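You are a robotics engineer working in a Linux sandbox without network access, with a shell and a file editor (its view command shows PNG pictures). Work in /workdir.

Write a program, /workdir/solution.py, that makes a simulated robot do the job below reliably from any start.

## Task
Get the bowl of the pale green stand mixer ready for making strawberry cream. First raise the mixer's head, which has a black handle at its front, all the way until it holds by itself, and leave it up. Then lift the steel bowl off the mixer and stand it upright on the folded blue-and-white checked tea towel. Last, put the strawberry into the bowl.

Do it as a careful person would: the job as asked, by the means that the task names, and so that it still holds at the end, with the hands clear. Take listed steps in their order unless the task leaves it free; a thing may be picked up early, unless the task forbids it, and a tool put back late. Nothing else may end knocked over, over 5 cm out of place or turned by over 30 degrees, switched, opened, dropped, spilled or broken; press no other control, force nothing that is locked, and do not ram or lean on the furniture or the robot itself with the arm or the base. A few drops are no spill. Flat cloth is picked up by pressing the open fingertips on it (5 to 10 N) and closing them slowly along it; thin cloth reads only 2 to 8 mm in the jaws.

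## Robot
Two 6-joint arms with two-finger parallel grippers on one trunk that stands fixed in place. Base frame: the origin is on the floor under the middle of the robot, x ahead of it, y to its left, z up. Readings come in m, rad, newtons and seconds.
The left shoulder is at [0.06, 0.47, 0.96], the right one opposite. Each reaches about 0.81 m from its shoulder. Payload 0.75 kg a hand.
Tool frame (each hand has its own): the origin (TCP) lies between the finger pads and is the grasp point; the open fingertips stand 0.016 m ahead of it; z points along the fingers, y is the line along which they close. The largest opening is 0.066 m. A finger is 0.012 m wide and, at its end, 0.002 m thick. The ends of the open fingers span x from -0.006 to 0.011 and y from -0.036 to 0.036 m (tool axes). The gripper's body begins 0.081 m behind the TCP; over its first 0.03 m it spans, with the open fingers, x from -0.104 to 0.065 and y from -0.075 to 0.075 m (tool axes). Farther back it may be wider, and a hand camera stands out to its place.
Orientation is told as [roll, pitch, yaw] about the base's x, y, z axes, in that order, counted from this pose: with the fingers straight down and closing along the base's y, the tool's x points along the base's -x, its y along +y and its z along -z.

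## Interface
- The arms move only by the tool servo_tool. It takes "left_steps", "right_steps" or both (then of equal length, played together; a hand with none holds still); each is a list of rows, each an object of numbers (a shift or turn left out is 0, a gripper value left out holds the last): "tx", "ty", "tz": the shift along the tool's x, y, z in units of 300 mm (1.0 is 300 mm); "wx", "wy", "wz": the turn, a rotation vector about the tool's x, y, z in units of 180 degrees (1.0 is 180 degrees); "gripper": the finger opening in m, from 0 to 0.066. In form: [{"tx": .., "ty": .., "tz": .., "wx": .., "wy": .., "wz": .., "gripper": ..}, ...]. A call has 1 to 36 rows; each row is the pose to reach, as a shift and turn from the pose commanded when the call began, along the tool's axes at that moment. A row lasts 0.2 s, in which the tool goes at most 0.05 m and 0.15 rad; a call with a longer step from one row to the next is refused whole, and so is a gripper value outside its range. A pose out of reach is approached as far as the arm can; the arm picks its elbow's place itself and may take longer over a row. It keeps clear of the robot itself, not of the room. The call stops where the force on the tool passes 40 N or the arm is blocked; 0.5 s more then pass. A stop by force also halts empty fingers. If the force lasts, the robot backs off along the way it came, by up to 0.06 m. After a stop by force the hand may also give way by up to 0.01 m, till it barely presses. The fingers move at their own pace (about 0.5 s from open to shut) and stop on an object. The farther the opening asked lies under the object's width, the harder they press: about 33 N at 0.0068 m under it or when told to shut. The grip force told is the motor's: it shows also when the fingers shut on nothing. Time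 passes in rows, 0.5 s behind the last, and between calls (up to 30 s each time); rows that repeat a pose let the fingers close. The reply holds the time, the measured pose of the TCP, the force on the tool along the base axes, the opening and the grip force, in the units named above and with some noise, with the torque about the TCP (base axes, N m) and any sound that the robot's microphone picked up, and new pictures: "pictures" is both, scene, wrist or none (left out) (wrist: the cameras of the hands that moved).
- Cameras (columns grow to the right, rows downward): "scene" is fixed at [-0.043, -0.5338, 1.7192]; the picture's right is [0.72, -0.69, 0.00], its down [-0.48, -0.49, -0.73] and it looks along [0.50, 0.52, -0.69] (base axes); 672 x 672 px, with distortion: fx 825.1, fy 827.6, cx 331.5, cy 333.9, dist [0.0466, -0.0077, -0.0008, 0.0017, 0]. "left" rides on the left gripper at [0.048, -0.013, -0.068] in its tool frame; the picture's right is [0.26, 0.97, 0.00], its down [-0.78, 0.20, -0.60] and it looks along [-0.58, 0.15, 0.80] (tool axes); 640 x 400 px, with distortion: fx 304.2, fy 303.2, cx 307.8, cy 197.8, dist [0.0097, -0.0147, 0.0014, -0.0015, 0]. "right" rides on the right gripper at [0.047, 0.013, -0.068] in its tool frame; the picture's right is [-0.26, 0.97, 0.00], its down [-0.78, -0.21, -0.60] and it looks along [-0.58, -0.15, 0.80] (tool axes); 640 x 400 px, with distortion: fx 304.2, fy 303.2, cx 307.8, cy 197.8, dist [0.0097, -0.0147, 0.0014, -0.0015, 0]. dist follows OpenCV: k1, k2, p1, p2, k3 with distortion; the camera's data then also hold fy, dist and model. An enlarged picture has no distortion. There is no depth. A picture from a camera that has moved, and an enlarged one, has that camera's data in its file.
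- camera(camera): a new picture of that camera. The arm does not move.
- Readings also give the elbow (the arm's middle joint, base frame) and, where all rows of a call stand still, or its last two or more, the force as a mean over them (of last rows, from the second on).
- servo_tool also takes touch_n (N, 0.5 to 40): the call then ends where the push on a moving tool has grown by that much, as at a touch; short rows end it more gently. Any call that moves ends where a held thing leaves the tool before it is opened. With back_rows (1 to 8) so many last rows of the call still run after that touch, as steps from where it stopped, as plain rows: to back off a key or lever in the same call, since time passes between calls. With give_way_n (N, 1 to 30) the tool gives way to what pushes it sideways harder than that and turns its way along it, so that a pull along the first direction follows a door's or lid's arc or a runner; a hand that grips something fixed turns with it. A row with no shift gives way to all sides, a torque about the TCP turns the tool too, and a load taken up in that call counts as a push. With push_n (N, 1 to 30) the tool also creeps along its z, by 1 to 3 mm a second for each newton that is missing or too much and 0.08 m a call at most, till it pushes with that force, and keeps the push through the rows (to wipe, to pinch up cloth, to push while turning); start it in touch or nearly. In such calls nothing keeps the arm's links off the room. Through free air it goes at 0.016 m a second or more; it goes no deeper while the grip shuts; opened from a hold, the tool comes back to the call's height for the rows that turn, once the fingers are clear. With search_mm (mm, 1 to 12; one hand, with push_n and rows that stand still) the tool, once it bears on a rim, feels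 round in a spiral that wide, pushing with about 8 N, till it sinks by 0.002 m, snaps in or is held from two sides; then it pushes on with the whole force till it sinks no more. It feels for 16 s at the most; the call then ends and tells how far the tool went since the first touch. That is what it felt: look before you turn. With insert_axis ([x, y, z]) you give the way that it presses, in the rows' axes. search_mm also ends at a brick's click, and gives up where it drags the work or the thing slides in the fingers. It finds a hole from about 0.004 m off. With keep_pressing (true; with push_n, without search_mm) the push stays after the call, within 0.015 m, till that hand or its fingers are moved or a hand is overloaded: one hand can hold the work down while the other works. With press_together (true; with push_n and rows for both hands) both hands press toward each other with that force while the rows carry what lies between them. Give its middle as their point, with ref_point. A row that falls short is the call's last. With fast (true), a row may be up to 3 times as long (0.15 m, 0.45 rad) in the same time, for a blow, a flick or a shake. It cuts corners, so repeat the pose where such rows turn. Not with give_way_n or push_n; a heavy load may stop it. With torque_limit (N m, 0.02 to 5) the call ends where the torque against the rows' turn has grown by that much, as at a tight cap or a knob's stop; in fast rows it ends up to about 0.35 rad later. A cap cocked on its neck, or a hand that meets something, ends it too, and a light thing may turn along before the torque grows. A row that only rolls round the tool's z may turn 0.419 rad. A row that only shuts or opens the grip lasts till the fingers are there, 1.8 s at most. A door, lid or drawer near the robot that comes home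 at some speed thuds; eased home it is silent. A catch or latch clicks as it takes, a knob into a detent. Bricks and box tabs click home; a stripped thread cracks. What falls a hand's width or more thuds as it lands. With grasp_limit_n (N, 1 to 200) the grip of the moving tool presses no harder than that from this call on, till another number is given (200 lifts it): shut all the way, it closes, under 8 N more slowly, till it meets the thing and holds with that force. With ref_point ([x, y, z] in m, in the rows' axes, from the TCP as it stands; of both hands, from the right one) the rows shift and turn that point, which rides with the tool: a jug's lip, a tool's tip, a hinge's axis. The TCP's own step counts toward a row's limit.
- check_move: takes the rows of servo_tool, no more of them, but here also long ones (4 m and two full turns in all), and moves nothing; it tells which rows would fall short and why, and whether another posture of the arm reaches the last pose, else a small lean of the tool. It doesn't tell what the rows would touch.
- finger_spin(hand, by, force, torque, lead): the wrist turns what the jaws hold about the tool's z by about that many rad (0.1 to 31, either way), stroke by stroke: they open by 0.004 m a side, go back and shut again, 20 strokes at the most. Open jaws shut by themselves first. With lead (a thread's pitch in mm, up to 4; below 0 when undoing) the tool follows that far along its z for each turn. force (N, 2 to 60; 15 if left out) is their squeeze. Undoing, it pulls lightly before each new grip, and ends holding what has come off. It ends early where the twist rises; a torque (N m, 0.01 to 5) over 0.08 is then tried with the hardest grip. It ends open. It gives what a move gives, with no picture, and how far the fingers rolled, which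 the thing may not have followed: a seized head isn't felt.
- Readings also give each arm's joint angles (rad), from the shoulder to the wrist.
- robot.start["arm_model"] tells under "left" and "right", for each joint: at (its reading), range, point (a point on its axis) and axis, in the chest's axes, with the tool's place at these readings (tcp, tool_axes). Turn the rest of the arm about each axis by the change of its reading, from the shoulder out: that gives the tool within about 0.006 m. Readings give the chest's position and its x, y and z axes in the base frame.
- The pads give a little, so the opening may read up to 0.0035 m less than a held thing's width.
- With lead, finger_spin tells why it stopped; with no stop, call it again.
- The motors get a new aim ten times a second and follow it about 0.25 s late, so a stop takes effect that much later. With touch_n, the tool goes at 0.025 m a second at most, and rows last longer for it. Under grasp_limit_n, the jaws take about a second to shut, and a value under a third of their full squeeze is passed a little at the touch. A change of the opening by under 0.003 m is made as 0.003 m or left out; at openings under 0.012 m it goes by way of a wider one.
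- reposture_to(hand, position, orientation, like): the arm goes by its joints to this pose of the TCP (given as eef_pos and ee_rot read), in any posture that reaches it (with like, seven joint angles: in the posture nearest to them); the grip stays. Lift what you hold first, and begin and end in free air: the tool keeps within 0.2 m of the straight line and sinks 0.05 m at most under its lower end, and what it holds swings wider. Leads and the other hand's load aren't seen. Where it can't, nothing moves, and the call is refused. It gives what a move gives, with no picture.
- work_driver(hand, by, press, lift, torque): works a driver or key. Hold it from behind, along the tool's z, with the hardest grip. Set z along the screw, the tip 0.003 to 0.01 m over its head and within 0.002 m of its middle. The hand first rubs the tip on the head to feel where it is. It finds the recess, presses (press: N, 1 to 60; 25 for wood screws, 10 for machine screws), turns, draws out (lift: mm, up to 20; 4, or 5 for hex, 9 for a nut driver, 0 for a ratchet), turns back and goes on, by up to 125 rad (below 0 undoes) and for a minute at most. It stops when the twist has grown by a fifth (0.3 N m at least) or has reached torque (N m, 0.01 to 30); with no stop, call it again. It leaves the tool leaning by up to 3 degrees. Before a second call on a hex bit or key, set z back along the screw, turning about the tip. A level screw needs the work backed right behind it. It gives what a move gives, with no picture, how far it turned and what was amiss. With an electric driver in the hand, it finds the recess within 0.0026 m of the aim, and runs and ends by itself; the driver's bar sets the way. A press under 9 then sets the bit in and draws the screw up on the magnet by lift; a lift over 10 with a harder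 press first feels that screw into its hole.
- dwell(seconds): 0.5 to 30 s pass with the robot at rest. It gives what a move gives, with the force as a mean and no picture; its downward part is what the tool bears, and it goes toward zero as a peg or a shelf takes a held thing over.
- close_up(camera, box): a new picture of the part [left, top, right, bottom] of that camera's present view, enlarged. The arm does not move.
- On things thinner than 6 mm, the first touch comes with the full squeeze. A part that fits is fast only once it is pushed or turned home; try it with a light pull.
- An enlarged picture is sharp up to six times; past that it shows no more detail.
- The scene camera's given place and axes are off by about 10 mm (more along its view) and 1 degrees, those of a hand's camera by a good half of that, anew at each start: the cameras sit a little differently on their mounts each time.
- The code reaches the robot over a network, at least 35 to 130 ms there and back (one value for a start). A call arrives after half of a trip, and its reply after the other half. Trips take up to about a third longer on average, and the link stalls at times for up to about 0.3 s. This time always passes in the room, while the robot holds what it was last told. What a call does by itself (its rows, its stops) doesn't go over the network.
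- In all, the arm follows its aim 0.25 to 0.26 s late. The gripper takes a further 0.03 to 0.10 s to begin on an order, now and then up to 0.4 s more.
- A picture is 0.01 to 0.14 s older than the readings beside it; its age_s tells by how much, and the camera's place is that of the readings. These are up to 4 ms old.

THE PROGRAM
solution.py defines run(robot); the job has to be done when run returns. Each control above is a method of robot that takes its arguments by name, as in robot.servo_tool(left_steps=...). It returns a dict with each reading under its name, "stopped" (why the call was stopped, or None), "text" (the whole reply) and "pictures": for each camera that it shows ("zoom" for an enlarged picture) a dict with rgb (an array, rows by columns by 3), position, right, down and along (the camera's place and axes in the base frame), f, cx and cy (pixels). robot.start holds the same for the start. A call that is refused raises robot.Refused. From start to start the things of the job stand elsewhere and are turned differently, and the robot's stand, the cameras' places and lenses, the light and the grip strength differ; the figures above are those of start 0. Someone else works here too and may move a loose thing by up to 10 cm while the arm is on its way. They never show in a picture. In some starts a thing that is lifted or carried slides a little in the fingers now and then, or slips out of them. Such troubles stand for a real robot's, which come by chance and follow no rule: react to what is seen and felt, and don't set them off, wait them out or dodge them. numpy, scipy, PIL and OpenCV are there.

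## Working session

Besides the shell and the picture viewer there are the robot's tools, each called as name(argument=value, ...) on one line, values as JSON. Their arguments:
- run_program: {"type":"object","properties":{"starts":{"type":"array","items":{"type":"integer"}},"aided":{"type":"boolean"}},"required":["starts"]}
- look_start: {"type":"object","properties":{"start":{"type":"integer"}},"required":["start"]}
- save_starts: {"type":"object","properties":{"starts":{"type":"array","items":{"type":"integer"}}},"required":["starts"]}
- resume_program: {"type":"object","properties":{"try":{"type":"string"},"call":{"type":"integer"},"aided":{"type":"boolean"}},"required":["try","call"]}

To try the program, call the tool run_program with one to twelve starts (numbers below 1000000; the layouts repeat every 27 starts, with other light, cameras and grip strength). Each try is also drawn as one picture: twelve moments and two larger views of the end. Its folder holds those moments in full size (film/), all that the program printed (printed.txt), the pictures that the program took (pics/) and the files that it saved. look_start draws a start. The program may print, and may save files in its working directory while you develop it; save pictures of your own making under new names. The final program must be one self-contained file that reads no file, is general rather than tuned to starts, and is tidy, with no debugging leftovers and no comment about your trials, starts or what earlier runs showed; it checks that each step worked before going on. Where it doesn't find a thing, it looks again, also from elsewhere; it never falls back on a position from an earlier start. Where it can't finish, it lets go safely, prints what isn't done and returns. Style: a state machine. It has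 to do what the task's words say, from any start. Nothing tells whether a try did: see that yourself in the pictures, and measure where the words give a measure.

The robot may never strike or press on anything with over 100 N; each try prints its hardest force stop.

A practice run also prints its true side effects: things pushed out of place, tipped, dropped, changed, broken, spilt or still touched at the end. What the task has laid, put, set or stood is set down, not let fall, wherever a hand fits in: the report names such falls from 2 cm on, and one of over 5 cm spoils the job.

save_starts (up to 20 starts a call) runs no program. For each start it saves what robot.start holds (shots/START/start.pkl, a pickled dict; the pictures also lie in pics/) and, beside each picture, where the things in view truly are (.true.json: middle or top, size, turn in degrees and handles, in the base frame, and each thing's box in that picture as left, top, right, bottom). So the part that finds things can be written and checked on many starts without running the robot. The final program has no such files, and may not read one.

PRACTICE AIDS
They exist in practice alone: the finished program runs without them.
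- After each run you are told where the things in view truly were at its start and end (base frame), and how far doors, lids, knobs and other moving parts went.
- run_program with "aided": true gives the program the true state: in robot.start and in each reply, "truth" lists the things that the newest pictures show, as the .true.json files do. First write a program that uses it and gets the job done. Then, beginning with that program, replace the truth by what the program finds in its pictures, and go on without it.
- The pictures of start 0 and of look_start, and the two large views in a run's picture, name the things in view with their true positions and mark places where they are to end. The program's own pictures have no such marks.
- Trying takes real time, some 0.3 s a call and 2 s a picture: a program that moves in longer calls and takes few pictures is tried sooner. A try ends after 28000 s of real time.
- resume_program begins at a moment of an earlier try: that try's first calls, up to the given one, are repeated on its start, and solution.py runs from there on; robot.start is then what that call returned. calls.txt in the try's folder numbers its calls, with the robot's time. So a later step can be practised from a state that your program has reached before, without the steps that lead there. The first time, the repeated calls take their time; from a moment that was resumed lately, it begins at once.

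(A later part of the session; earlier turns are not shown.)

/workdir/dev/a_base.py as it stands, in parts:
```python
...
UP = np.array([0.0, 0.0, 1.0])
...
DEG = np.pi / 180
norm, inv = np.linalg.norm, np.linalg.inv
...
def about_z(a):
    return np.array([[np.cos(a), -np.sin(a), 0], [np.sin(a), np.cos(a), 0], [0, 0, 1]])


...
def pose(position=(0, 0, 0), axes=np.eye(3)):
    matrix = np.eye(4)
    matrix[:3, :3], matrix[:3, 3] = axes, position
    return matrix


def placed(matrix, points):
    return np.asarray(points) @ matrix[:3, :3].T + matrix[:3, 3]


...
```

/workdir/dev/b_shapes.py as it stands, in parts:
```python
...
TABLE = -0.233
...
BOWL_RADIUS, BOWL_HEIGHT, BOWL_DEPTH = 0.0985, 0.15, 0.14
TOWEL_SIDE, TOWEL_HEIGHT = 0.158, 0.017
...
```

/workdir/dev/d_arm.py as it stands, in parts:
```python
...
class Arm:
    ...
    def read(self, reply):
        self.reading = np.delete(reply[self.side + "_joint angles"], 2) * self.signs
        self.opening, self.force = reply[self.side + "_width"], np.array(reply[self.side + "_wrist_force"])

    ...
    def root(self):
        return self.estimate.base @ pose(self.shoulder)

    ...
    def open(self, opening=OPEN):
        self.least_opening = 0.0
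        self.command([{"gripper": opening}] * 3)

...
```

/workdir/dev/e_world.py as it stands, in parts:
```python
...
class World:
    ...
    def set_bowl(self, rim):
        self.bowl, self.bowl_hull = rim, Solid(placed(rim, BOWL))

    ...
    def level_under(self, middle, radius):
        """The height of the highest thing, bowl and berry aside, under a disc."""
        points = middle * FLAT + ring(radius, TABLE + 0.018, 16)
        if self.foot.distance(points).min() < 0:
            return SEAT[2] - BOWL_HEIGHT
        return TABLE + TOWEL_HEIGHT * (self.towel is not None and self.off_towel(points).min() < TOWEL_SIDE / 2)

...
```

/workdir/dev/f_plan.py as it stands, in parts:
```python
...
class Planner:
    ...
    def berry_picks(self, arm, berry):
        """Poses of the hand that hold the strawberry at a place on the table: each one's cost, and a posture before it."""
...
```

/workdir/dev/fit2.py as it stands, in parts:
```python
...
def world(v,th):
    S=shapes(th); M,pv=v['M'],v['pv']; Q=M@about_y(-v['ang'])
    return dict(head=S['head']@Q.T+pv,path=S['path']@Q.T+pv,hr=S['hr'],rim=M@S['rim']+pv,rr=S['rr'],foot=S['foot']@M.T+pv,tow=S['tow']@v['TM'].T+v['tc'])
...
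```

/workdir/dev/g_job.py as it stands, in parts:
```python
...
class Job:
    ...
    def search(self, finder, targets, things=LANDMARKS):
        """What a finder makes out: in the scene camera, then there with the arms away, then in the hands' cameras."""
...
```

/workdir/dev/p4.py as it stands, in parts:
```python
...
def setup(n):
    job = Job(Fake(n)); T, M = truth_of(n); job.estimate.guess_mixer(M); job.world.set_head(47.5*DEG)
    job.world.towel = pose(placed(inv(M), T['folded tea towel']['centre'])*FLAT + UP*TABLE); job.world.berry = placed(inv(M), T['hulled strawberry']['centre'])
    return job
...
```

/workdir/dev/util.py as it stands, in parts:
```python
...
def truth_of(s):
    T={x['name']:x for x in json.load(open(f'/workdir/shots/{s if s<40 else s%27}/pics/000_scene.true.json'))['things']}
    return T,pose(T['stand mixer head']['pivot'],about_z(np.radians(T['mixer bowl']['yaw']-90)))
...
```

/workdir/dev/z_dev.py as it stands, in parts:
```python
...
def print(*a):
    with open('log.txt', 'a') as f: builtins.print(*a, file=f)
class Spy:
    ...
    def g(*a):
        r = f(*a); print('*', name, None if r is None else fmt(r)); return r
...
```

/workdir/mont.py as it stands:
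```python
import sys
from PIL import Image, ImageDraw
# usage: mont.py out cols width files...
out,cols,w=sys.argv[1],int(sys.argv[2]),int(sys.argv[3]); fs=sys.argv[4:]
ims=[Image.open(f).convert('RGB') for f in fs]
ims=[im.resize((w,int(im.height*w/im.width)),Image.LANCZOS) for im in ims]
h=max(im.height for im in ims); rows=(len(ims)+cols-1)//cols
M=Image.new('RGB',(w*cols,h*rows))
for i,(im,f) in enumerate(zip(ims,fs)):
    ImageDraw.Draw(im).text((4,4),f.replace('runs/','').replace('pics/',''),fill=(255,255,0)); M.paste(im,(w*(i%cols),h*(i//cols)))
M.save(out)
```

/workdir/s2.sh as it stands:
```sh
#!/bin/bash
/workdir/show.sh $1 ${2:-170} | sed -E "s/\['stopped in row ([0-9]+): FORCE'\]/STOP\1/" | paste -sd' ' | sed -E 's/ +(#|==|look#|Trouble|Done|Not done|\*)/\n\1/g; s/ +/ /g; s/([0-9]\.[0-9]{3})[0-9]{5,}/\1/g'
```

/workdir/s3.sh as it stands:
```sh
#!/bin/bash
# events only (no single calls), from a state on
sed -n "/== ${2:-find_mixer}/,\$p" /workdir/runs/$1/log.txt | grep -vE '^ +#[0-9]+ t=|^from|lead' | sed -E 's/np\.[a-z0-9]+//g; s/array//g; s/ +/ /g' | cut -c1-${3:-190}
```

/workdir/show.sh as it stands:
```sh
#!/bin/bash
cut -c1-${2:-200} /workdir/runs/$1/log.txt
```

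```bash
cd /workdir; cat > s4.sh <<'EOF'
#!/bin/bash
# compact events
/workdir/s3.sh $1 ${2:-find_mixer} 400 | sed -E 's/head [0-9.-]+ bowl/bowl/; s/ towel \[ ?86 -220 -224\]//; s/ mixer err.*//; s/strawberry \[/berry [/; s/ cpu [0-9]+//' | cut -c1-${3:-150}
EOF
chmod +x s4.sh; ./s4.sh 031_start6 check_bowl | head -40; echo; ./s4.sh 031_start3 check_berry | head -24
```

```text
== check_bowl call 35 bowl [ 205 0 -116] tilt 0 yaw 0 foot 0.79 berry [ 260 -207 -214]
 look#36 scene True head:153/166 handle:39/40 foot:29/33 shift [ 2.7 -5.6 0.7] [0.1 0. 0.2] |z| 0.7
* find_towel (([ 82, -219]), 0)
 look#37 scene True head:152/166 handle:40/40 foot:29/33 shift [ 0.6 -1.7 -0.1] [ 0. -0. 0.] |z| 0.4
* fit_bowl mid [ 207 -1 -117] foot [ 207 -1 -192] tilt 0.0
* find_towel (([ 82, -219]), 0)
== grasp_bowl call 37 bowl [ 205 0 -116] tilt 0 yaw 0 foot 0.79 berry [ 260 -207 -214]
* rim_grip right 0 -50 1 0 [ 82 -219 -66] 45
 look#39 right True rim:51/62 foot:17/20 shift [-1.2 1.5 0.4] [0.2 0.2 0. ] |z| 0.8
== carry_bowl call 43 bowl [ 208 -7 -115] tilt 2 yaw 5 foot 0.787 berry [ 260 -207 -214]
* moved bowl [204 1 -96] tilt 6 yaw 1 foot 0.799 berry [ 260 -207 -214] nominal [206. -0. -18.] load [ 0. -24. -7. -4. -2. 22.]
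* moved bowl [ 79 -213 -102] tilt 6 yaw 44 foot 0.793 berry [ 260 -207 -214] nominal [ 83. -218. -22.] load [ -4. -26. -8. 5. -7. 27.]
== aim_bowl call 51 bowl [ 79 -213 -102] tilt 6 yaw 44 foot 0.793 berry [ 260 -207 -214]
 look#52 scene True head:155/166 handle:39/40 foot:17/24 shift [ 0.6 -1.6 -0.5] [ 0. -0. 0.] |z| 0.4
* fit_bowl mid [ 80 -214 -102] foot [ 78 -207 -176] tilt 5.4
* find_towel None
* moved bowl [ 81 -215 -120] tilt 2 yaw 44 foot 0.783 berry [ 260 -207 -214] nominal [ 83. -216. -43.] load [ -2. -25. -11. 16. -11. 23.]
== stand_bowl call 53 bowl [ 81 -215 -120] tilt 2 yaw 44 foot 0.783 berry [ 260 -207 -214]
* let go bowl [ 79 -210 -138] tilt 5 yaw 43 foot 0.759 berry [ 260 -207 -214]
== check_head call 59 bowl [ 77 -212 -140] tilt 0 yaw 41 foot 0.767 berry [ 260 -207 -214]
 look#60 scene True rim:71/90 foot:21/27 shift [ 3.7 -1.4 1. ] [ 0. -0. 0.2] |z| 0.7
* find_head 49.1
== check_bowl call 60 bowl [ 77 -212 -140] tilt 0 yaw 41 foot 0.767 berry [ 260 -207 -214]
 look#61 scene True head:150/166 handle:40/40 foot:21/27 shift [-0.1 -0.8 -0.6] [ 0. -0. -0.] |z| 0.3
* fit_bowl mid [ 80 -212 -141] foot [ 81 -211 -216] tilt 0.9
* find_towel None
== check_berry call 61 bowl [ 77 -212 -140] tilt 0 yaw 41 foot 0.767 berry [ 260 -207 -214]
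 look#62 scene True head:153/166 handle:40/40 foot:22/28 rim:84/90 shift [ 0.3 -0.5 -0.4] [ 0. 0. -0.] |z| 0.2
* find_berry [ 259 -211 -215]
== grasp_berry call 62 bowl [ 77 -212 -140] tilt 0 yaw 41 foot 0.767 berry [ 260 -207 -214]
Trouble: no hand can take the strawberry to the bowl.
== recover call 62 bowl [ 77 -212 -140] tilt 0 yaw 41 foot 0.767 berry [ 260 -207 -214]
== check_head call 62 bowl [ 77 -212 -140] tilt 0 yaw 41 foot 0.767 berry [ 260 -207 -214]
 look#63 scene True rim:85/90 foot:22/28 shift [ 0.3 -0.1 -0.2] [ 0. -0. 0.] |z| 0.1
* find_head 49.0
== check_bowl call 63 bowl [ 77 -212 -140] tilt 0 yaw 41 foot 0.767 berry [ 260 -207 -214]
 look#64 scene True head:152/166 handle:39/40 foot:22/28 shift [-0.1 -0.5 -0.3] [ 0. 0. -0.] |z| 0.2
* fit_bowl mid [ 79 -212 -141] foot [ 80 -212 -216] tilt 0.8
* find_towel None
== check_berry call 64 bowl [ 77 -212 -140] tilt 0 yaw 41 foot 0.767 berry [ 260 -207 -214]

== check_berry call 63 bowl [ 78 -215 -140] tilt 0 yaw 53 foot 0.767 berry [ 354 -120 -214]
 look#64 scene True head:143/162 handle:36/40 foot:24/43 rim:47/50 shift [ 0.5 1.2 -1. ] [-0. 0. 0.] |z| 0.4
* find_berry [ 364 -118 -215]
== grasp_berry call 64 bowl [ 78 -215 -140] tilt 0 yaw 53 foot 0.767 berry [ 354 -120 -214]
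Trouble: no hand can take the strawberry to the bowl.
== recover call 64 bowl [ 78 -215 -140] tilt 0 yaw 53 foot 0.767 berry [ 354 -120 -214]
== check_head call 64 bowl [ 78 -215 -140] tilt 0 yaw 53 foot 0.767 berry [ 354 -120 -214]
 look#65 scene True rim:41/50 foot:28/43 shift [-0.6 0.2 -0.3] [-0. -0. 0.] |z| 0.2
* find_head 48.0
== check_bowl call 65 bowl [ 78 -215 -140] tilt 0 yaw 53 foot 0.767 berry [ 354 -120 -214]
 look#66 scene True head:147/162 handle:36/40 foot:28/43 shift [-0.1 0.7 -0.2] [-0. 0. -0.] |z| 0.3
* fit_bowl mid [ 82 -216 -141] foot [ 82 -216 -216] tilt 0.1
* find_towel None
== check_berry call 66 bowl [ 78 -215 -140] tilt 0 yaw 53 foot 0.767 berry [ 354 -120 -214]
 look#67 scene True head:151/162 handle:36/40 foot:29/43 rim:47/50 shift [-0.1 0.2 -0.2] [-0. 0. -0.] |z| 0.2
* find_berry [ 362 -118 -215]
== grasp_berry call 67 bowl [ 78 -215 -140] tilt 0 yaw 53 foot 0.767 berry [ 354 -120 -214]
Trouble: no hand can take the strawberry to the bowl.
== recover call 67 bowl [ 78 -215 -140] tilt 0 yaw 53 foot 0.767 berry [ 354 -120 -214]
== check_head call 67 bowl [ 78 -215 -140] tilt 0 yaw 53 foot 0.767 berry [ 354 -120 -214]
 look#68 scene True rim:44/51 foot:30/43 shift [-0.6 -0.1 -0.2] [-0. 0. 0.] |z| 0.2
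* find_head 48.1
== check_bowl call 68 bowl [ 78 -215 -140] tilt 0 yaw 53 foot 0.767 berry [ 354 -120 -214]
 look#69 scene True head:149/162 handle:35/40 foot:32/43 shift [-0.3 0.3 0. ] [-0. 0. -0.] |z| 0.3
```

```bash
cd /workdir/dev; cat > p7.py <<'EOF'
from p4 import *
import sys
B = {}
for n in range(27):
    T, M = truth_of(n); B.setdefault(tuple(M[:2,3].round(2)), []).append((n, *(placed(inv(M), T['hulled strawberry']['centre'])[:2]*1e3).round().astype(int).tolist()))
for k, v in B.items():
    n = v[0][0]; job = setup(n); P = job.planner
    job.world.set_bowl(pose(job.world.towel[:3,3]+UP*(TOWEL_HEIGHT+BOWL_HEIGHT), about_z(45*DEG)))
    print(v, {s: (a.root[:2,3]*1e3).round() for s, a in job.arms.items()})
    if n in (1,): continue
    xs = np.arange(-0.06, 0.57, 0.03)
    print('      ' + ''.join(f'{round(x*100):3d}' for x in xs))
    for y in np.arange(-0.03, -0.45, -0.03):
        row = ''
        for x in xs:
            p = np.array([x, y, TABLE+0.018]); job.world.berry = p
            if job.world.level_under(p, 0.017) != TABLE: row += '  #'; continue
            l, r = (next(P.berry_picks(a, p), None) is not None for a in job.arms.values())
            row += '  ' + '.LRB'[l + 2*r]
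        print(f'{round(y*100):5d} ' + row)
EOF
time python p7.py
```

```text
[(0, 446, -189)] {'left': array([ 210., -780.]), 'right': array([ 875., -115.])}
       -6 -3  0  3  6  9 12 15 18 21 24 27 30 33 36 39 42 45 48 51 54
   -3   .  #  #  #  #  #  #  #  #  #  #  #  #  R  R  R  R  R  R  R  R
   -6   .  #  #  #  #  #  #  #  #  #  #  #  #  R  R  R  R  R  R  R  R
   -9   .  #  #  #  #  #  #  #  #  #  #  #  #  R  B  B  R  R  R  R  R
  -12   .  #  #  #  #  #  #  #  #  #  #  #  #  B  B  B  B  B  B  R  R
  -15   .  .  #  #  #  #  #  #  #  .  .  B  B  B  B  B  B  B  B  B  R
  -18   .  .  #  #  #  #  #  #  #  B  B  B  B  B  B  B  B  B  B  B  B
  -21   .  .  #  #  #  #  #  #  #  B  B  B  B  B  B  B  B  B  B  B  B
  -24   L  .  #  #  #  #  #  #  #  B  B  B  B  B  B  B  B  B  B  B  B
  -27   L  L  #  #  #  #  #  #  #  B  B  B  B  B  B  B  B  B  B  B  B
  -30   L  L  #  #  #  #  #  #  L  B  B  B  B  B  B  B  B  B  B  B  B
  -33   L  L  L  L  L  L  L  L  L  B  B  B  B  B  B  B  B  B  B  B  B
  -36   L  L  L  L  L  L  L  L  L  B  B  B  B  B  B  B  B  B  B  B  .
  -39   L  L  L  L  L  L  L  L  L  L  B  B  B  B  B  B  B  B  B  .  .
  -42   L  L  L  L  L  L  L  L  L  L  B  B  B  B  B  B  B  B  .  .  .
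  -45   L  L  L  L  L  L  L  L  L  L  L  B  B  B  B  B  B  .  .  .  .
[(1, 411, -166), (7, 427, -233)] {'left': array([ -85., -580.]), 'right': array([ 855., -580.])}
[(2, 273, -214), (12, 390, -206), (13, 315, -187)] {'left': array([ 110., -830.]), 'right': array([ 775., -165.])}
       -6 -3  0  3  6  9 12 15 18 21 24 27 30 33 36 39 42 45 48 51 54
   -3   .  #  #  #  #  #  #  #  #  #  #  #  #  R  R  R  R  R  R  R  R
   -6   .  #  #  #  #  #  #  #  #  #  #  #  #  R  R  R  R  R  R  R  R
   -9   .  #  #  #  #  #  #  #  #  #  #  #  #  R  R  R  R  R  R  R  R
  -12   .  #  #  #  #  #  #  #  #  #  #  #  #  R  R  R  R  R  R  R  R
  -15   .  .  #  #  #  #  #  #  #  .  .  B  B  B  R  R  R  R  R  R  R
  -18   .  .  #  #  #  #  #  #  #  R  B  B  B  B  B  B  R  R  R  R  R
  -21   .  .  #  #  #  #  #  #  #  R  B  B  B  B  B  B  B  B  R  R  R
  -24   L  .  #  #  #  #  #  #  #  B  B  B  B  B  B  B  B  B  B  R  R
  -27   L  L  #  #  #  #  #  #  #  B  B  B  B  B  B  B  B  B  B  R  R
  -30   L  L  #  #  #  #  #  #  B  B  B  B  B  B  B  B  B  B  B  R  R
  -33   L  L  L  L  L  L  L  B  B  B  B  B  B  B  B  B  B  B  B  R  .
  -36   L  L  L  L  L  L  B  B  B  B  B  B  B  B  B  B  B  B  R  .  .
  -39   L  L  L  L  L  L  B  B  B  B  B  B  B  B  B  B  B  B  .  .  .
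  -42   L  L  L  L  L  L  B  B  B  B  B  B  B  B  B  B  B  .  .  .  .
  -45   L  L  L  L  L  L  B  B  B  B  B  B  B  B  B  B  .  .  .  .  .
[(3, 354, -120), (4, 234, -163), (5, 342, -85), (8, 383, -160), (9, 288, -198), (16, 279, -177), (19, 443, -212), (21, 240, -188), (23, 253, -221), (25, 436, -211)] {'left': array([ 160., -780.]), 'right': array([ 825., -115.])}
       -6 -3  0  3  6  9 12 15 18 21 24 27 30 33 36 39 42 45 48 51 54
   -3   .  #  #  #  #  #  #  #  #  #  #  #  #  R  R  R  R  R  R  R  R
   -6   .  #  #  #  #  #  #  #  #  #  #  #  #  R  R  R  R  R  R  R  R
   -9   .  #  #  #  #  #  #  #  #  #  #  #  #  R  R  R  R  R  R  R  R
  -12   .  #  #  #  #  #  #  #  #  #  #  #  #  R  B  B  B  R  R  R  R
  -15   .  .  #  #  #  #  #  #  #  .  .  B  B  B  B  B  B  B  B  R  R
  -18   .  .  #  #  #  #  #  #  #  B  B  B  B  B  B  B  B  B  B  B  R
  -21   L  .  #  #  #  #  #  #  #  B  B  B  B  B  B  B  B  B  B  B  B
  -24   L  .  #  #  #  #  #  #  #  B  B  B  B  B  B  B  B  B  B  B  B
  -27   L  L  #  #  #  #  #  #  #  B  B  B  B  B  B  B  B  B  B  B  B
  -30   L  L  #  #  #  #  #  #  #  B  B  B  B  B  B  B  B  B  B  B  R
  -33   L  L  L  L  L  L  L  L  B  B  B  B  B  B  B  B  B  B  B  R  .
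  -36   L  L  L  L  L  L  L  L  B  B  B  B  B  B  B  B  B  B  R  .  .
  -39   L  L  L  L  L  L  L  L  B  B  B  B  B  B  B  B  B  B  .  .  .
  -42   L  L  L  L  L  L  L  L  B  B  B  B  B  B  B  B  B  .  .  .  .
  -45   L  L  L  L  L  L  L  L  L  B  B  B  B  B  B  L  .  .  .  .  .
[(6, 259, -208), (10, 370, -136), (18, 333, -204)] {'left': array([ 160., -830.]), 'right': array([ 824., -166.])}
       -6 -3  0  3  6  9 12 15 18 21 24 27 30 33 36 39 42 45 48 51 54
   -3   .  #  #  #  #  #  #  #  #  #  #  #  #  R  R  R  R  R  R  R  R
   -6   .  #  #  #  #  #  #  #  #  #  #  #  #  R  R  R  R  R  R  R  R
   -9   .  #  #  #  #  #  #  #  #  #  #  #  #  R  R  R  R  R  R  R  R
  -12   .  #  #  #  #  #  #  #  #  #  #  #  #  R  R  R  R  R  R  R  R
  -15   .  .  #  #  #  #  #  #  #  .  .  B  B  B  B  R  R  R  R  R  R
  -18   .  .  #  #  #  #  #  #  #  R  B  B  B  B  B  B  B  B  R  R  R
  -21   .  .  #  #  #  #  #  #  #  R  B  B  B  B  B  B  B  B  B  R  R
  -24   L  .  #  #  #  #  #  #  #  B  B  B  B  B  B  B  B  B  B  B  R
  -27   L  L  #  #  #  #  #  #  #  B  B  B  B  B  B  B  B  B  B  B  B
  -30   L  L  #  #  #  #  #  #  B  B  B  B  B  B  B  B  B  B  B  B  R
  -33   L  L  L  L  L  L  L  L  B  B  B  B  B  B  B  B  B  B  B  B  R
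  -36   L  L  L  L  L  L  L  B  B  B  B  B  B  B  B  B  B  B  B  B  .
  -39   L  L  L  L  L  L  L  B  B  B  B  B  B  B  B  B  B  B  B  .  .
  -42   L  L  L  L  L  L  L  L  B  B  B  B  B  B  B  B  B  B  .  .  .
  -45   L  L  L  L  L  L  L  L  B  B  B  B  B  B  B  B  B  .  .  .  .
[(11, 382, -148), (14, 266, -168), (15, 224, -214), (17, 372, -157), (20, 429, -153), (22, 397, -215), (24, 356, -119), (26, 388, -231)] {'left': array([ 211., -830.]), 'right': array([ 875., -165.])}
       -6 -3  0  3  6  9 12 15 18 21 24 27 30 33 36 39 42 45 48 51 54
   -3   .  #  #  #  #  #  #  #  #  #  #  #  #  R  R  R  R  R  R  R  R
   -6   .  #  #  #  #  #  #  #  #  #  #  #  #  R  R  R  R  R  R  R  R
   -9   .  #  #  #  #  #  #  #  #  #  #  #  #  R  R  R  R  R  R  R  R
  -12   .  #  #  #  #  #  #  #  #  #  #  #  #  R  R  R  R  R  R  R  R
  -15   .  .  #  #  #  #  #  #  #  .  .  B  B  B  B  B  B  R  R  R  R
  -18   .  .  #  #  #  #  #  #  #  R  B  B  B  B  B  B  B  B  B  R  R
  -21   .  .  #  #  #  #  #  #  #  B  B  B  B  B  B  B  B  B  B  B  B
  -24   .  .  #  #  #  #  #  #  #  B  B  B  B  B  B  B  B  B  B  B  B
  -27   L  L  #  #  #  #  #  #  #  B  B  B  B  B  B  B  B  B  B  B  B
  -30   L  L  #  #  #  #  #  #  #  B  B  B  B  B  B  B  B  B  B  B  B
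  -33   L  L  L  L  L  L  L  L  L  B  B  B  B  B  B  B  B  B  B  B  B
  -36   L  L  L  L  L  L  L  L  L  B  B  B  B  B  B  B  B  B  B  B  B
  -39   L  L  L  L  L  L  L  L  L  B  B  B  B  B  B  B  B  B  B  B  B
  -42   L  L  L  L  L  L  L  L  L  B  B  B  B  B  B  B  B  B  B  B  .
  -45   L  L  L  L  L  L  L  L  L  L  B  B  B  B  B  B  B  B  B  .  .
real	1m29.160s
user	1m29.209s
sys	0m0.068s
```

```bash
cd /workdir; for s in 2 3 11; do echo START $s; ./s4.sh 031_start$s grasp_bowl | sed '/== check_berry/q' | grep -vE "look#|find_head|check_head|find_towel" | sed -E 's/ berry \[[^]]*\]//' ; done
```

```text
START 2
== grasp_bowl call 34 bowl [ 205 0 -116] tilt 0 yaw 0 foot 0.79 towel [ 85 -221 -224]
* rim_grip right 255 50 -1 0 [ 84 -221 -66] 30
== carry_bowl call 40 bowl [ 212 -8 -115] tilt 1 yaw -6 foot 0.788 towel [ 85 -221 -224]
* moved bowl [ 200 -15 -111] tilt 13 yaw -5 foot 0.764 towel [ 85 -221 -224] nominal [203. -1. -15.] load [ -3. -16. -4. -0. -4
* moved bowl [ 88 -234 -116] tilt 13 yaw 26 foot 0.761 towel [ 85 -221 -224] nominal [ 86. -222. -20.] load [ -6. -20. -7. 7. -
== aim_bowl call 46 bowl [ 88 -234 -116] tilt 13 yaw 26 foot 0.761 towel [ 85 -221 -224]
* fit_bowl mid [ 88 -234 -111] foot [ 81 -248 -184] tilt 12.4
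== stand_bowl call 47 bowl [ 88 -234 -116] tilt 13 yaw 26 foot 0.76 towel [ 85 -221 -224]
* let go bowl [ 87 -238 -135] tilt 11 yaw 26 foot 0.747 towel [ 85 -221 -224]
== check_bowl call 54 bowl [ 77 -245 -140] tilt 0 yaw 31 foot 0.767
* fit_bowl mid [ 79 -244 -141] foot [ 80 -242 -216] tilt 1.3
== grasp_bowl call 55 bowl [ 77 -245 -140] tilt 0 yaw 31 foot 0.767
* rim_grip left 210 0 1 0 [ 84 -221 -66] 25
* rim_grip left 210 0 1 0 [ 84 -221 -66] 25
== carry_bowl call 65 bowl [ 85 -244 -136] tilt 7 yaw 28 foot 0.756
* moved bowl [ 87 -237 -61] tilt 14 yaw 29 foot 0.813 nominal [ 78. -245. -14.] load [ -1. -15. -4. -10. -7. -0.]
* moved bowl [ 91 -213 -67] tilt 13 yaw 30 foot 0.81 nominal [ 83. -221. -20.] load [ -4. -18. -6. -7. -2. -0.]
== aim_bowl call 67 bowl [ 91 -213 -67] tilt 13 yaw 30 foot 0.81
* fit_bowl mid [ 89 -210 -69] foot [ 96 -195 -142] tilt 13.1
* moved bowl [ 87 -221 -114] tilt 2 yaw 49 foot 0.787 nominal [ 84. -221. -38.] load [ -2. -13. -8. 0. 0. -4.]
== stand_bowl call 70 bowl [ 87 -221 -114] tilt 2 yaw 49 foot 0.787
* let go bowl [ 88 -222 -138] tilt 3 yaw 46 foot 0.763
== check_bowl call 77 bowl [ 91 -218 -140] tilt 0 yaw 46 foot 0.767
* fit_bowl None
* fit_bowl None
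* fit_bowl None
* fit_bowl None
* fit_bowl mid [ 91 -217 -140] foot [ 91 -217 -215] tilt 0.4
== check_berry call 81 bowl [ 91 -218 -140] tilt 0 yaw 46 foot 0.767
START 3
== grasp_bowl call 34 bowl [ 205 0 -116] tilt 0 yaw 0 foot 0.79
* rim_grip right 0 -50 1 0 [ 89 -219 -66] 45
== carry_bowl call 43 bowl [ 207 -11 -115] tilt 2 yaw 7 foot 0.787
* moved bowl [208 -10 -91] tilt 8 yaw 8 foot 0.795 nominal [206. 2. -11.] load [ 2. -15. -1. -10. -7. 27.]
* moved bowl [ 99 -225 -93] tilt 9 yaw 54 foot 0.791 nominal [ 91. -222. -12.] load [ -3. -24. -0. 3. -13. 22.]
== aim_bowl call 51 bowl [ 99 -225 -93] tilt 9 yaw 54 foot 0.791
* fit_bowl mid [ 103 -227 -93] foot [ 103 -222 -168] tilt 4.3
* moved bowl [ 84 -219 -121] tilt 5 yaw 54 foot 0.774 nominal [ 89. -220. -44.] load [ 2. -30. 1. -9. -15. 46.]
== stand_bowl call 54 bowl [ 84 -219 -121] tilt 5 yaw 54 foot 0.774
* let go bowl [ 82 -218 -137] tilt 4 yaw 53 foot 0.762
== check_bowl call 62 bowl [ 78 -215 -140] tilt 0 yaw 53 foot 0.767
* fit_bowl mid [ 84 -216 -141] foot [ 85 -216 -216] tilt 0.2
== check_berry call 63 bowl [ 78 -215 -140] tilt 0 yaw 53 foot 0.767
START 11
== grasp_bowl call 61 bowl [ 206 -1 -116] tilt 0 yaw 0 foot 0.79
* rim_grip right 285 50 -1 0 [ 111 -215 -66] 30
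== carry_bowl call 67 bowl [ 215 -4 -115] tilt 1 yaw -6 foot 0.788
* moved bowl [ 220 -6 -115] tilt 6 yaw -8 foot 0.78 nominal [205. -0. -27.] load [ -1. -48. -16. -12. 0. -13.]
* moved bowl [ 121 -216 -97] tilt 7 yaw 23 foot 0.791 nominal [ 111. -215. -10.] load [ -1. -22. -18. -4. -7. -20.]
== aim_bowl call 78 bowl [ 121 -216 -97] tilt 7 yaw 23 foot 0.791
* fit_bowl mid [ 118 -217 -93] foot [ 114 -226 -167] tilt 7.5
* moved bowl [ 127 -208 -114] tilt 2 yaw 32 foot 0.789 nominal [ 125. -211. -38.] load [ 2. -22. -5. -4. 7. -24.]
== stand_bowl call 80 bowl [ 127 -208 -114] tilt 2 yaw 32 foot 0.789
* let go bowl [ 125 -208 -138] tilt 2 yaw 31 foot 0.763
== check_bowl call 90 bowl [ 126 -205 -140] tilt 0 yaw 31 foot 0.767
* fit_bowl mid [ 125 -204 -141] foot [ 125 -204 -216] tilt 0.2
== grasp_bowl call 91 bowl [ 126 -205 -140] tilt 0 yaw 31 foot 0.767
* rim_grip left 195 30 -1 0 [ 83 -220 -66] 34
* rim_grip left 270 -20 1 0 [ 83 -220 -66] 34
== carry_bowl call 101 bowl [ 122 -206 -138] tilt 2 yaw 34 foot 0.763
* moved bowl [ 112 -203 -80] tilt 5 yaw 37 foot 0.817 nominal [ 123. -204. -15.] load [ -1. -21. 1. -8. -17. 20.]
* moved bowl [ 71 -216 -77] tilt 5 yaw 37 foot 0.818 nominal [ 83. -219. -12.] load [ -1. -17. -7. -1. -7. 21.]
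== aim_bowl call 103 bowl [ 71 -216 -77] tilt 5 yaw 37 foot 0.818
* fit_bowl mid [ 71 -217 -76] foot [ 68 -210 -151] tilt 6.0
* moved bowl [ 84 -219 -119] tilt 1 yaw 36 foot 0.786 nominal [ 84. -220. -42.] load [ -1. -16. -9. -1. -7. 14.]
== stand_bowl call 105 bowl [ 84 -219 -119] tilt 1 yaw 36 foot 0.786
* let go bowl [ 87 -217 -138] tilt 3 yaw 35 foot 0.762
== check_bowl call 112 bowl [ 83 -215 -140] tilt 0 yaw 34 foot 0.767
* fit_bowl mid [ 82 -214 -141] foot [ 82 -214 -216] tilt 0.2
== check_berry call 113 bowl [ 83 -215 -140] tilt 0 yaw 34 foot 0.767
```

```bash
cd /workdir; ./s2.sh 031_start2 2>/dev/null | sed -n '/== grasp_bowl call 34/,/== check_bowl call 77/p' | sed -E 's/head 4[0-9.]+ //; s/towel \[.*strawberry \[[^]]*\]//; s/ mixer err.*//' | cut -c1-140 | grep -vE "find_|== check_head"; python mont.py /tmp/a.png 3 520 runs/031_start2/fit_04[7]* runs/031_start2/fit_06[8]* runs/031_start2/fit_03[6]*
```

```text
== grasp_bowl call 34 cpu 5 bowl [ 205 0 -116] tilt 0 yaw 0 foot 0.79 
* rim_grip right 255 50 -1 0 [ 84 -221 -66] 30
#35 t=68 r rows=19 F=[0.6, 0.5, 4.4] w=0.0659 g=0.1 p [ 257 -118 14] q [ 0.82 0.17 1.84 -0.87 0.46 -2.16]
look#36 right True rim:16/24 foot:13/24 shift [-0.1 3.2 2.2] [ 0.2 0.1 -0.1] |z| 1.0
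#37 t=70 r rows=5 F=[-11.2, -10.8, 1.6] w=0.0659 g=0.1 p [ 219 -107 -18] q [ 0.79 0.32 1.73 -0.94 0.41 -2.11]
#38 t=71 r rows=3 F=[-10.9, -10.1, 0.3] w=0.0359 g=0.1 p [ 217 -107 -17] q [ 0.79 0.32 1.73 -0.93 0.41 -2.11]
#39 t=73 r rows=7 F=[-12.7, -10.9, 2.2] w=0.0359 g=0.0 p [170 -90 -63] q [ 0.76 0.53 1.54 -0.95 0.38 -2.11]
#40 t=74 r rows=3 F=[-11.9, -11.7, 2.0] w=0.0086 g=23.7 p [169 -90 -63] q [ 0.75 0.53 1.54 -0.94 0.38 -2.11]
== carry_bowl call 40 cpu 14 bowl [ 212 -8 -115] tilt 1 yaw -6 foot 0.788 
#41 t=76 r rows=8 F=[-0.1, -2.5, -14.2] w=0.0109 g=23.5 p [169 -89 -35] q [ 0.79 0.51 1.5 -0.99 0.5 -2.16]
* moved bowl [ 200 -15 -111] tilt 13 yaw -5 foot 0.764  nominal [203. -1. -15.] load [ -3. -16. -4. -0. -
#42 t=80 r rows=14 F=[11.0, 13.6, -12.7] w=0.0109 g=24.2 p [ 177 -183 -40] q [ 0.93 0.47 1.59 -1.02 0.42 -2.18]
#43 t=82 r rows=8 F=[0.3, -1.4, -14.3] w=0.0109 g=24.3 p [ 184 -271 -33] q [ 1.05 0.45 1.6 -0.94 0.36 -2.28]
#44 t=90 r rows=36 F=[0.9, 3.8, -0.4] w=0.0109 g=23.7 p [ 149 -290 -37] q [ 1.06 0.57 1.4 -0.76 0.4 -2.51]
#45 t=98 r rows=36 F=[2.2, 2.9, 1.2] w=0.0109 g=23.3 p [ 122 -303 -43] q [ 1.06 0.67 1.23 -0.64 0.43 -2.67]
#46 t=105 r rows=35 F=[1.1, 3.7, 1.5] w=0.0109 g=24.0 p [ 101 -315 -40] q [ 1.06 0.75 1.08 -0.5 0.47 -2.82]
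* moved bowl [ 88 -234 -116] tilt 13 yaw 26 foot 0.761  nominal [ 86. -222. -20.] load [ -6. -20. -7. 7.
== aim_bowl call 46 cpu 14 bowl [ 88 -234 -116] tilt 13 yaw 26 foot 0.761 
look#47 scene True head:160/168 handle:32/40 foot:15/27 shift [-0.4 -0.5 -0.2] [ 0. 0. -0.] |z| 0.2
* fit_bowl mid [ 88 -234 -111] foot [ 81 -248 -184] tilt 12.4
== stand_bowl call 47 cpu 15 bowl [ 88 -234 -116] tilt 13 yaw 26 foot 0.76 
#48 t=107 r rows=5 F=[2.6, 7.6, 3.4] w=0.0105 g=24.0 p [ 100 -317 -62] q [ 1.06 0.78 1.11 -0.57 0.41 -2.74]
#49 t=109 r rows=4 F=[-0.8, 7.0, 8.6] w=0.0101 g=23.9 p [ 101 -322 -65] q [ 1.07 0.78 1.12 -0.59 0.4 -2.7 ]
* let go bowl [ 87 -238 -135] tilt 11 yaw 26 foot 0.747 
#50 t=110 r rows=2 F=[-3.5, -8.3, -1.5] w=0.0097 g=24.6 p [ 101 -323 -66] q [ 1.07 0.78 1.12 -0.6 0.41 -2.69]
#51 t=111 r rows=3 F=[-0.7, -1.5, -1.4] w=0.0363 g=0.7 p [ 101 -324 -65] q [ 1.08 0.78 1.12 -0.61 0.41 -2.68]
#52 t=115 r rows=15 F=[9.0, 17.3, -3.3] w=0.0359 g=0.0 p [ 192 -311 6] q [ 1.11 0.39 1.56 -0.74 0.4 -2.53]
#53 t=116 r rows=3 F=[6.4, 9.6, -5.5] w=0.0659 g=0.1 p [ 193 -311 6] q [ 1.11 0.39 1.56 -0.73 0.41 -2.54]
look#54 scene False rim:27/87 foot:22/29 shift [2.7 0.7 0.7] [ 0.1 -0. 0.1] |z| 1.0
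== check_bowl call 54 cpu 15 bowl [ 77 -245 -140] tilt 0 yaw 31 foot 0.767 
look#55 scene True head:158/168 handle:32/40 foot:16/29 shift [-0.3 -0.5 -0.2] [ 0. 0. -0.] |z| 0.2
* fit_bowl mid [ 79 -244 -141] foot [ 80 -242 -216] tilt 1.3
== grasp_bowl call 55 cpu 15 bowl [ 77 -245 -140] tilt 0 yaw 31 foot 0.767 
* rim_grip left 210 0 1 0 [ 84 -221 -66] 25
#56 t=125 r rows=36 F=[11.3, 2.0, 7.8] w=0.0659 g=0.1 p [556 6 170] q [ 0.16 -0.3 1.59 -0.07 1.74 -0.09]
#57 t=127 r rows=4 F=[10.7, 0.9, 5.1] w=0.0659 g=0.0 p [607 7 177] q [ 0.01 -0.34 1.59 -0.04 1.89 0. ]
#58 t=130 l rows=14 F=[3.1, 1.0, 6.0] w=0.0659 g=0.0 p [ -27 -397 48] q [-0.06 0.33 1.66 -1.19 1.46 -0.06]
look#59 left True head:28/30 handle:0/0 foot:10/22 rim:78/90 shift [-3.2 3.1 2.5] [ 1.8 -1.6 0.5] |z| 1.2
* rim_grip left 210 0 1 0 [ 84 -221 -66] 25
#60 t=134 l rows=12 F=[-16.8, 11.2, -5.7] w=0.0659 g=0.1 p [ 22 -332 18] q [-0.56 0.46 1.14 -0.13 1.42 -0.72]
look#61 left True rim:33/33 foot:0/0 shift [-4. -0.8 3.3] [-0.1 0.4 0.4] |z| 1.1
#62 t=135 l rows=5 F=[3.7, -2.3, 6.7] w=0.0659 g=0.1 p [ 21 -329 -33] q [-0.56 0.48 1.27 -0.13 1.28 -0.71]
#63 t=137 l rows=3 F=[6.0, -3.2, 6.7] w=0.0359 g=0.1 p [ 21 -329 -35] q [-0.56 0.49 1.27 -0.13 1.28 -0.7 ]
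#64 t=139 l rows=7 F=[5.6, -3.2, 6.3] w=0.0359 g=0.0 p [ 24 -324 -101] q [-0.57 0.56 1.37 -0.13 1.1 -0.69]
#65 t=140 l rows=3 F=[0.6, -0.1, 1.1] w=0.0043 g=24.4 p [ 24 -326 -108] q [-0.57 0.57 1.37 -0.13 1.1 -0.69]
== carry_bowl call 65 cpu 17 bowl [ 85 -244 -136] tilt 7 yaw 28 foot 0.756 
#66 t=144 l rows=16 F=[4.5, -4.5, -12.4] w=0.0043 g=24.0 p [ 25 -320 -47] q [-0.54 0.47 1.37 -0.23 1.12 -0.63]
* moved bowl [ 87 -237 -61] tilt 14 yaw 29 foot 0.813  nominal [ 78. -245. -14.] load [ -1. -15. -4. -10.
#67 t=150 l rows=28 F=[4.1, -2.7, 0.4] w=0.0043 g=24.2 p [ 30 -297 -52] q [-0.56 0.56 1.22 -0.22 1.18 -0.68]
* moved bowl [ 91 -213 -67] tilt 13 yaw 30 foot 0.81  nominal [ 83. -221. -20.] load [ -4. -18. -6. -7.
== aim_bowl call 67 cpu 17 bowl [ 91 -213 -67] tilt 13 yaw 30 foot 0.81 
look#68 scene True head:161/168 handle:32/40 foot:16/29 shift [-0.3 -0.4 0. ] [ 0. 0. -0.] |z| 0.1
* fit_bowl mid [ 89 -210 -69] foot [ 96 -195 -142] tilt 13.1
#69 t=153 l rows=10 F=[1.1, -0.2, -15.9] w=0.0043 g=24.3 p [ 44 -310 -61] q [-0.61 0.56 1.23 -0.13 1.24 -0.93]
#70 t=156 l rows=10 F=[4.0, -2.8, 1.5] w=0.0043 g=23.2 p [ 57 -316 -74] q [-0.66 0.6 1.2 -0.06 1.31 -1.17]
* moved bowl [ 87 -221 -114] tilt 2 yaw 49 foot 0.787  nominal [ 84. -221. -38.] load [ -2. -13. -8. 0.
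== stand_bowl call 70 cpu 17 bowl [ 87 -221 -114] tilt 2 yaw 49 foot 0.787 
#71 t=157 l rows=5 F=[2.8, -0.6, 4.0] w=0.0043 g=24.0 p [ 57 -315 -100] q [-0.66 0.63 1.24 -0.06 1.23 -1.17]
#72 t=158 l rows=3 F=[11.2, -6.9, 13.9] w=0.0039 g=24.3 p [ 54 -316 -104] q [-0.65 0.63 1.25 -0.06 1.22 -1.16]
* let go bowl [ 88 -222 -138] tilt 3 yaw 46 foot 0.763 
#73 t=159 l rows=2 F=[-8.8, 6.0, -4.7] w=0.0039 g=24.1 p [ 55 -317 -104] q [-0.65 0.63 1.25 -0.07 1.22 -1.16]
#74 t=161 l rows=3 F=[5.1, -5.6, 0.5] w=0.0359 g=0.1 p [ 55 -316 -104] q [-0.65 0.63 1.25 -0.07 1.22 -1.16]
#75 t=166 l rows=25 F=[-1.8, 0.7, -10.1] w=0.0359 g=0.1 p [ 50 -310 20] q [-0.64 0.59 0.91 -0.08 1.59 -1.17]
#76 t=168 l rows=3 F=[-1.1, 0.5, -6.9] w=0.0659 g=0.1 p [ 49 -310 21] q [-0.64 0.58 0.91 -0.07 1.59 -1.17]
look#77 scene False rim:0/0 foot:20/27 shift [-0.2 -0.2 0.1] [ 0. -0. -0.] |z| 0.3
== check_bowl call 77 cpu 18 bowl [ 91 -218 -140] tilt 0 yaw 46 foot 0.767 
```

View /tmp/a.png

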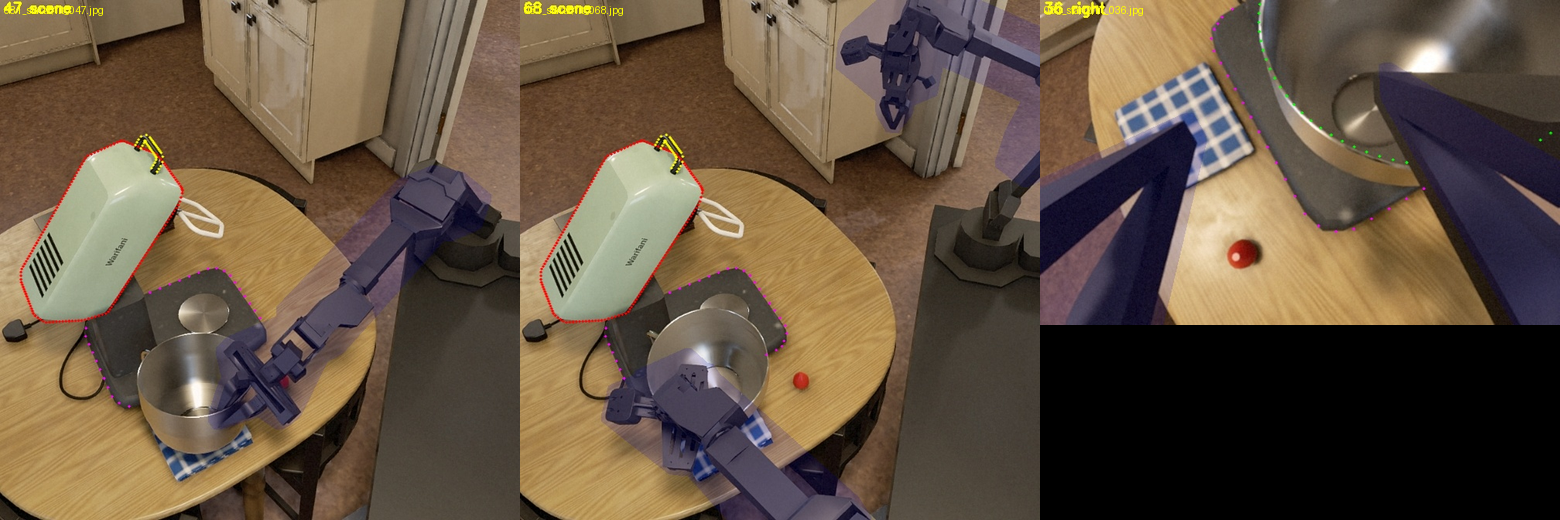

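```bash
cd /workdir; cat > hang.py <<'EOF'
import re,sys,glob,numpy as np
for run in sys.argv[1:]:
    L=open(f'/workdir/runs/{run}/log.txt').read().split('\n'); g=None
    for i,l in enumerate(L):
        if l.startswith('* rim_grip'): g=l.split()[2:6]
        m=re.search(r'w=(\S+) g=(\S+)',l)
        if m: w,f=m.groups()
        if l.startswith('== carry_bowl'): w0=w; at=re.search(r'bowl \[.*?yaw \S+',l).group(0)
        if l.startswith('== aim_bowl'):
            yaw=float(re.search(r'yaw (\S+)',l).group(1)); tt=re.search(r'tilt (\S+)',l).group(1)
            fit=[x for x in L[i:i+6] if x.startswith('* fit_bowl mid')]
            if not fit: print(run,g,'no fit'); continue
            a,b=[np.array(x.split(),float) for x in re.findall(r'\[(.*?)\]',fit[0])]; d=b-a; B=np.radians(float(g[1])+yaw)
            print(run,' '.join(g),'N',f,'w',w0,w,'radial',round(np.degrees((d[0]*np.cos(B)+d[1]*np.sin(B))/75),1),'tang',round(np.degrees((-d[0]*np.sin(B)+d[1]*np.cos(B))/75),1),'true',tt,'| at grasp',re.sub(' +',' ',at))
EOF
python hang.py 027_start0 027_start7 027_start11 031_start2 031_start3 031_start6 031_start11; ./s4.sh 031_start11 | sed '/== check_bowl/q' | cut -c1-110;  ./s4.sh 031_start11 check_berry | sed -E 's/bowl \[.*foot [0-9.]+//';  grep -c FORCE runs/031_start11/log.txt; grep -n FORCE runs/031_start11/log.txt | sed -E 's/ t=.*rows=([0-9]+).*row ([0-9]+).* q / \2\/\1 /' | paste -sd' ' | cut -c1-1200
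```

```text
027_start0 right 15 -50 1 N 33.5 w 0.0086 0.0099 radial 5.7 tang 2.2 true 8 | at grasp bowl [ 208 -11 -115] tilt 2 yaw 7
027_start0 left 195 0 1 N 33.0 w 0.0031 0.0034 radial -3.8 tang 0.5 true 3 | at grasp bowl [ 125 -214 -138] tilt 3 yaw 47
027_start7 left 270 -40 1 N 30.5 w 0.0052 0.006 radial 4.1 tang 3.5 true 6 | at grasp bowl [ 202 0 -115] tilt 1 yaw 2
027_start11 right 285 50 -1 N 24.3 w 0.0046 0.0069 radial 9.5 tang -3.3 true 10 | at grasp bowl [ 214 -52 -114] tilt 4 yaw -1
031_start2 right 255 50 -1 N 24.0 w 0.0086 0.0109 radial 9.5 tang -7.3 true 13 | at grasp bowl [ 212 -8 -115] tilt 1 yaw -6
031_start2 left 210 0 1 N 24.2 w 0.0043 0.0043 radial -12.6 tang -1.1 true 13 | at grasp bowl [ 85 -244 -136] tilt 7 yaw 28
031_start3 right 0 -50 1 N 33.2 w 0.0075 0.0092 radial 3.1 tang 2.2 true 9 | at grasp bowl [ 207 -11 -115] tilt 2 yaw 7
031_start6 right 0 -50 1 N 33.0 w 0.007 0.0062 radial 2.6 tang 4.9 true 6 | at grasp bowl [ 208 -7 -115] tilt 2 yaw 5
031_start11 right 285 50 -1 N 23.4 w 0.0059 0.0086 radial 3.5 tang -6.6 true 7 | at grasp bowl [ 215 -4 -115] tilt 1 yaw -6
031_start11 left 270 -20 1 N 23.7 w 0.005 0.0063 radial -5.7 tang 1.4 true 5 | at grasp bowl [ 122 -206 -138] tilt 2 yaw 34
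== find_mixer call 0 bowl [ 206 -1 -116] tilt 0 yaw 0 foot 0.79 berry [ 382 -148 -214]
* find_towel (([ 83, -220]), 0)
* find_berry [ 378 -151 -215]
== grasp_handle call 0 bowl [ 206 -1 -116] tilt 0 yaw 0 foot 0.79 berry [ 382 -148 -214]
 look#2 right True head:88/100 handle:23/40 foot:5/16 rim:43/46 shift [ 4.1 23.1 5.7] [ 0.8 2.4 -1.5] |z| 1.8
 look#4 right True head:86/103 handle:22/32 foot:0/3 rim:26/28 shift [ 2.6 -2.5 -1.7] [-0.5 0.3 0. ] |z| 1.0
 look#6 right True head:40/49 handle:25/36 foot:0/1 rim:20/22 shift [ 0. 0.4 -0.4] [-0.1 -0.1 -0. ] |z| 0.4
== raise_head call 10 bowl [ 206 -1 -116] tilt 0 yaw 0 foot 0.79 berry [ 382 -148 -214]
* let go bowl [ 206 -1 -116] tilt 0 yaw 0 foot 0.79 berry [ 382 -148 -214]
== check_head call 58 bowl [ 206 -1 -116] tilt 0 yaw 0 foot 0.79 berry [ 382 -148 -214]
 look#59 scene True rim:85/90 foot:19/27 shift [-1. -0.2 -0.2] [-0. -0.1 -0.1] |z| 0.4
* find_head 49.3
== check_bowl call 59 bowl [ 206 -1 -116] tilt 0 yaw 0 foot 0.79 berry [ 382 -148 -214]
== check_berry call 113  berry [ 382 -148 -214]
 look#114 scene True head:130/138 handle:34/40 foot:16/28 rim:46/47 shift [-0.2 0.7 0.2] [-0. -0. 0.] |z| 0.2
* find_berry [ 377 -154 -215]
== grasp_berry call 114  berry [ 382 -148 -214]
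* berry_grip left tilt 40 goal [ 73 -181 -173] 24 [-1. 0.7 1.4 -0.1 0.4 0.1] [-0.6 0.7 0.9 -0. 1.1 0. ]
 look#116 left False head:0/0 handle:0/0 foot:5/18 rim:0/0 shift [0. 0. 0.] [0. 0. 0.] |z| 0.2
* find_berry [ 381 -148 -215]
* find_berry [ 382 -150 -215]
== carry_berry call 121  berry [ 383 -148 -214]
 look#128 left False head:14/38 handle:0/0 foot:0/10 rim:22/35 shift [0. 0. 0.] [0. 0. 0.] |z| 1.2
 look#129 scene True head:130/138 handle:34/40 foot:17/25 shift [-0.2 0.5 0.2] [-0. -0. -0.] |z| 0.2
* fit_bowl mid [ 83 -216 -141] foot [ 83 -216 -216] tilt 0.1
== release_berry call 136  berry [ 77 -179 -177]
* let go  berry [ 77 -179 -177]
== check_berry call 141  berry [ 78 -190 -191]
 look#144 left True head:0/0 handle:0/0 foot:2/6 rim:51/52 shift [ 0.7 -0. 1.6] [ 0.1 -0.1 -0.2] |z| 0.6
* find_berry [ 77 -194 -188]
== check_head call 147  berry [ 78 -190 -191]
 look#148 scene True rim:84/90 foot:22/29 shift [ 0.6 -0.2 -0.5] [-0.1 -0. -0. ] |z| 0.7
* find_head 49.3
== check_bowl call 148  berry [ 78 -190 -191]
 look#149 scene True head:131/138 handle:34/40 foot:20/29 shift [0. 0.5 0.2] [-0. -0. 0.] |z| 0.2
* fit_bowl mid [ 82 -214 -141] foot [ 82 -213 -216] tilt 0.5
* find_towel None
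== finish call 149  berry [ 78 -190 -191]
== report call 149  berry [ 78 -190 -191]
Done.
19
55:   #32 12/36 [ 0.56  0.77  0.6  -0.22 -0.05 -1.27] 57:   #33 9/36 [ 0.57  0.78  0.6  -0.21 -0.06 -1.26] 59:   #34 8/36 [ 0.56  0.79  0.58 -0.18 -0.07 -1.3 ] 61:   #35 29/36 [ 0.56  0.83  0.54  0.02 -0.12 -1.5 ] 63:   #36 12/28 [ 0.57  0.81  0.55 -0.14 -0.05 -1.34] 65:   #37 5/33 [ 0.57  0.81  0.54 -0.16 -0.07 -1.32] 70:   #40 5/36 [ 0.57  0.82  0.52 -0.06 -0.09 -1.4 ] 71:   #41 11/36 [ 0.57  0.81  0.5  -0.    0.01 -1.47] 72:   #42 7/36 [ 0.57  0.8   0.5  -0.02  0.05 -1.45] 73:   #43 6/36 [ 0.57  0.79  0.51 -0.02  0.05 -1.45] 74:   #44 6/36 [ 0.57  0.79  0.52 -0.01  0.05 -1.46] 75:   #45 6/36 [ 0.57  0.78  0.53 -0.01  0.07 -1.46] 76:   #46 6/36 [ 0.57  0.77  0.54  0.    0.07 -1.47] 77:   #47 5/36 [ 0.57  0.77  0.55 -0.07  0.06 -1.4 ] 78:   #48 8/36 [ 0.57  0.76  0.54  0.02  0.12 -1.49] 79:   #49 5/36 [ 0.57  0.75  0.55  0.01  0.11 -1.48] 80:   #50 5/36 [ 0.57  0.75  0.55 -0.    0.12 -1.46] 81:   #51 8/36 [ 0.57  0.74  0.55  0.03  0.14 -1.49] 82:   #52 8/36 [ 0.57  0.73  0.56  0.03  0.17 -1.49]
```

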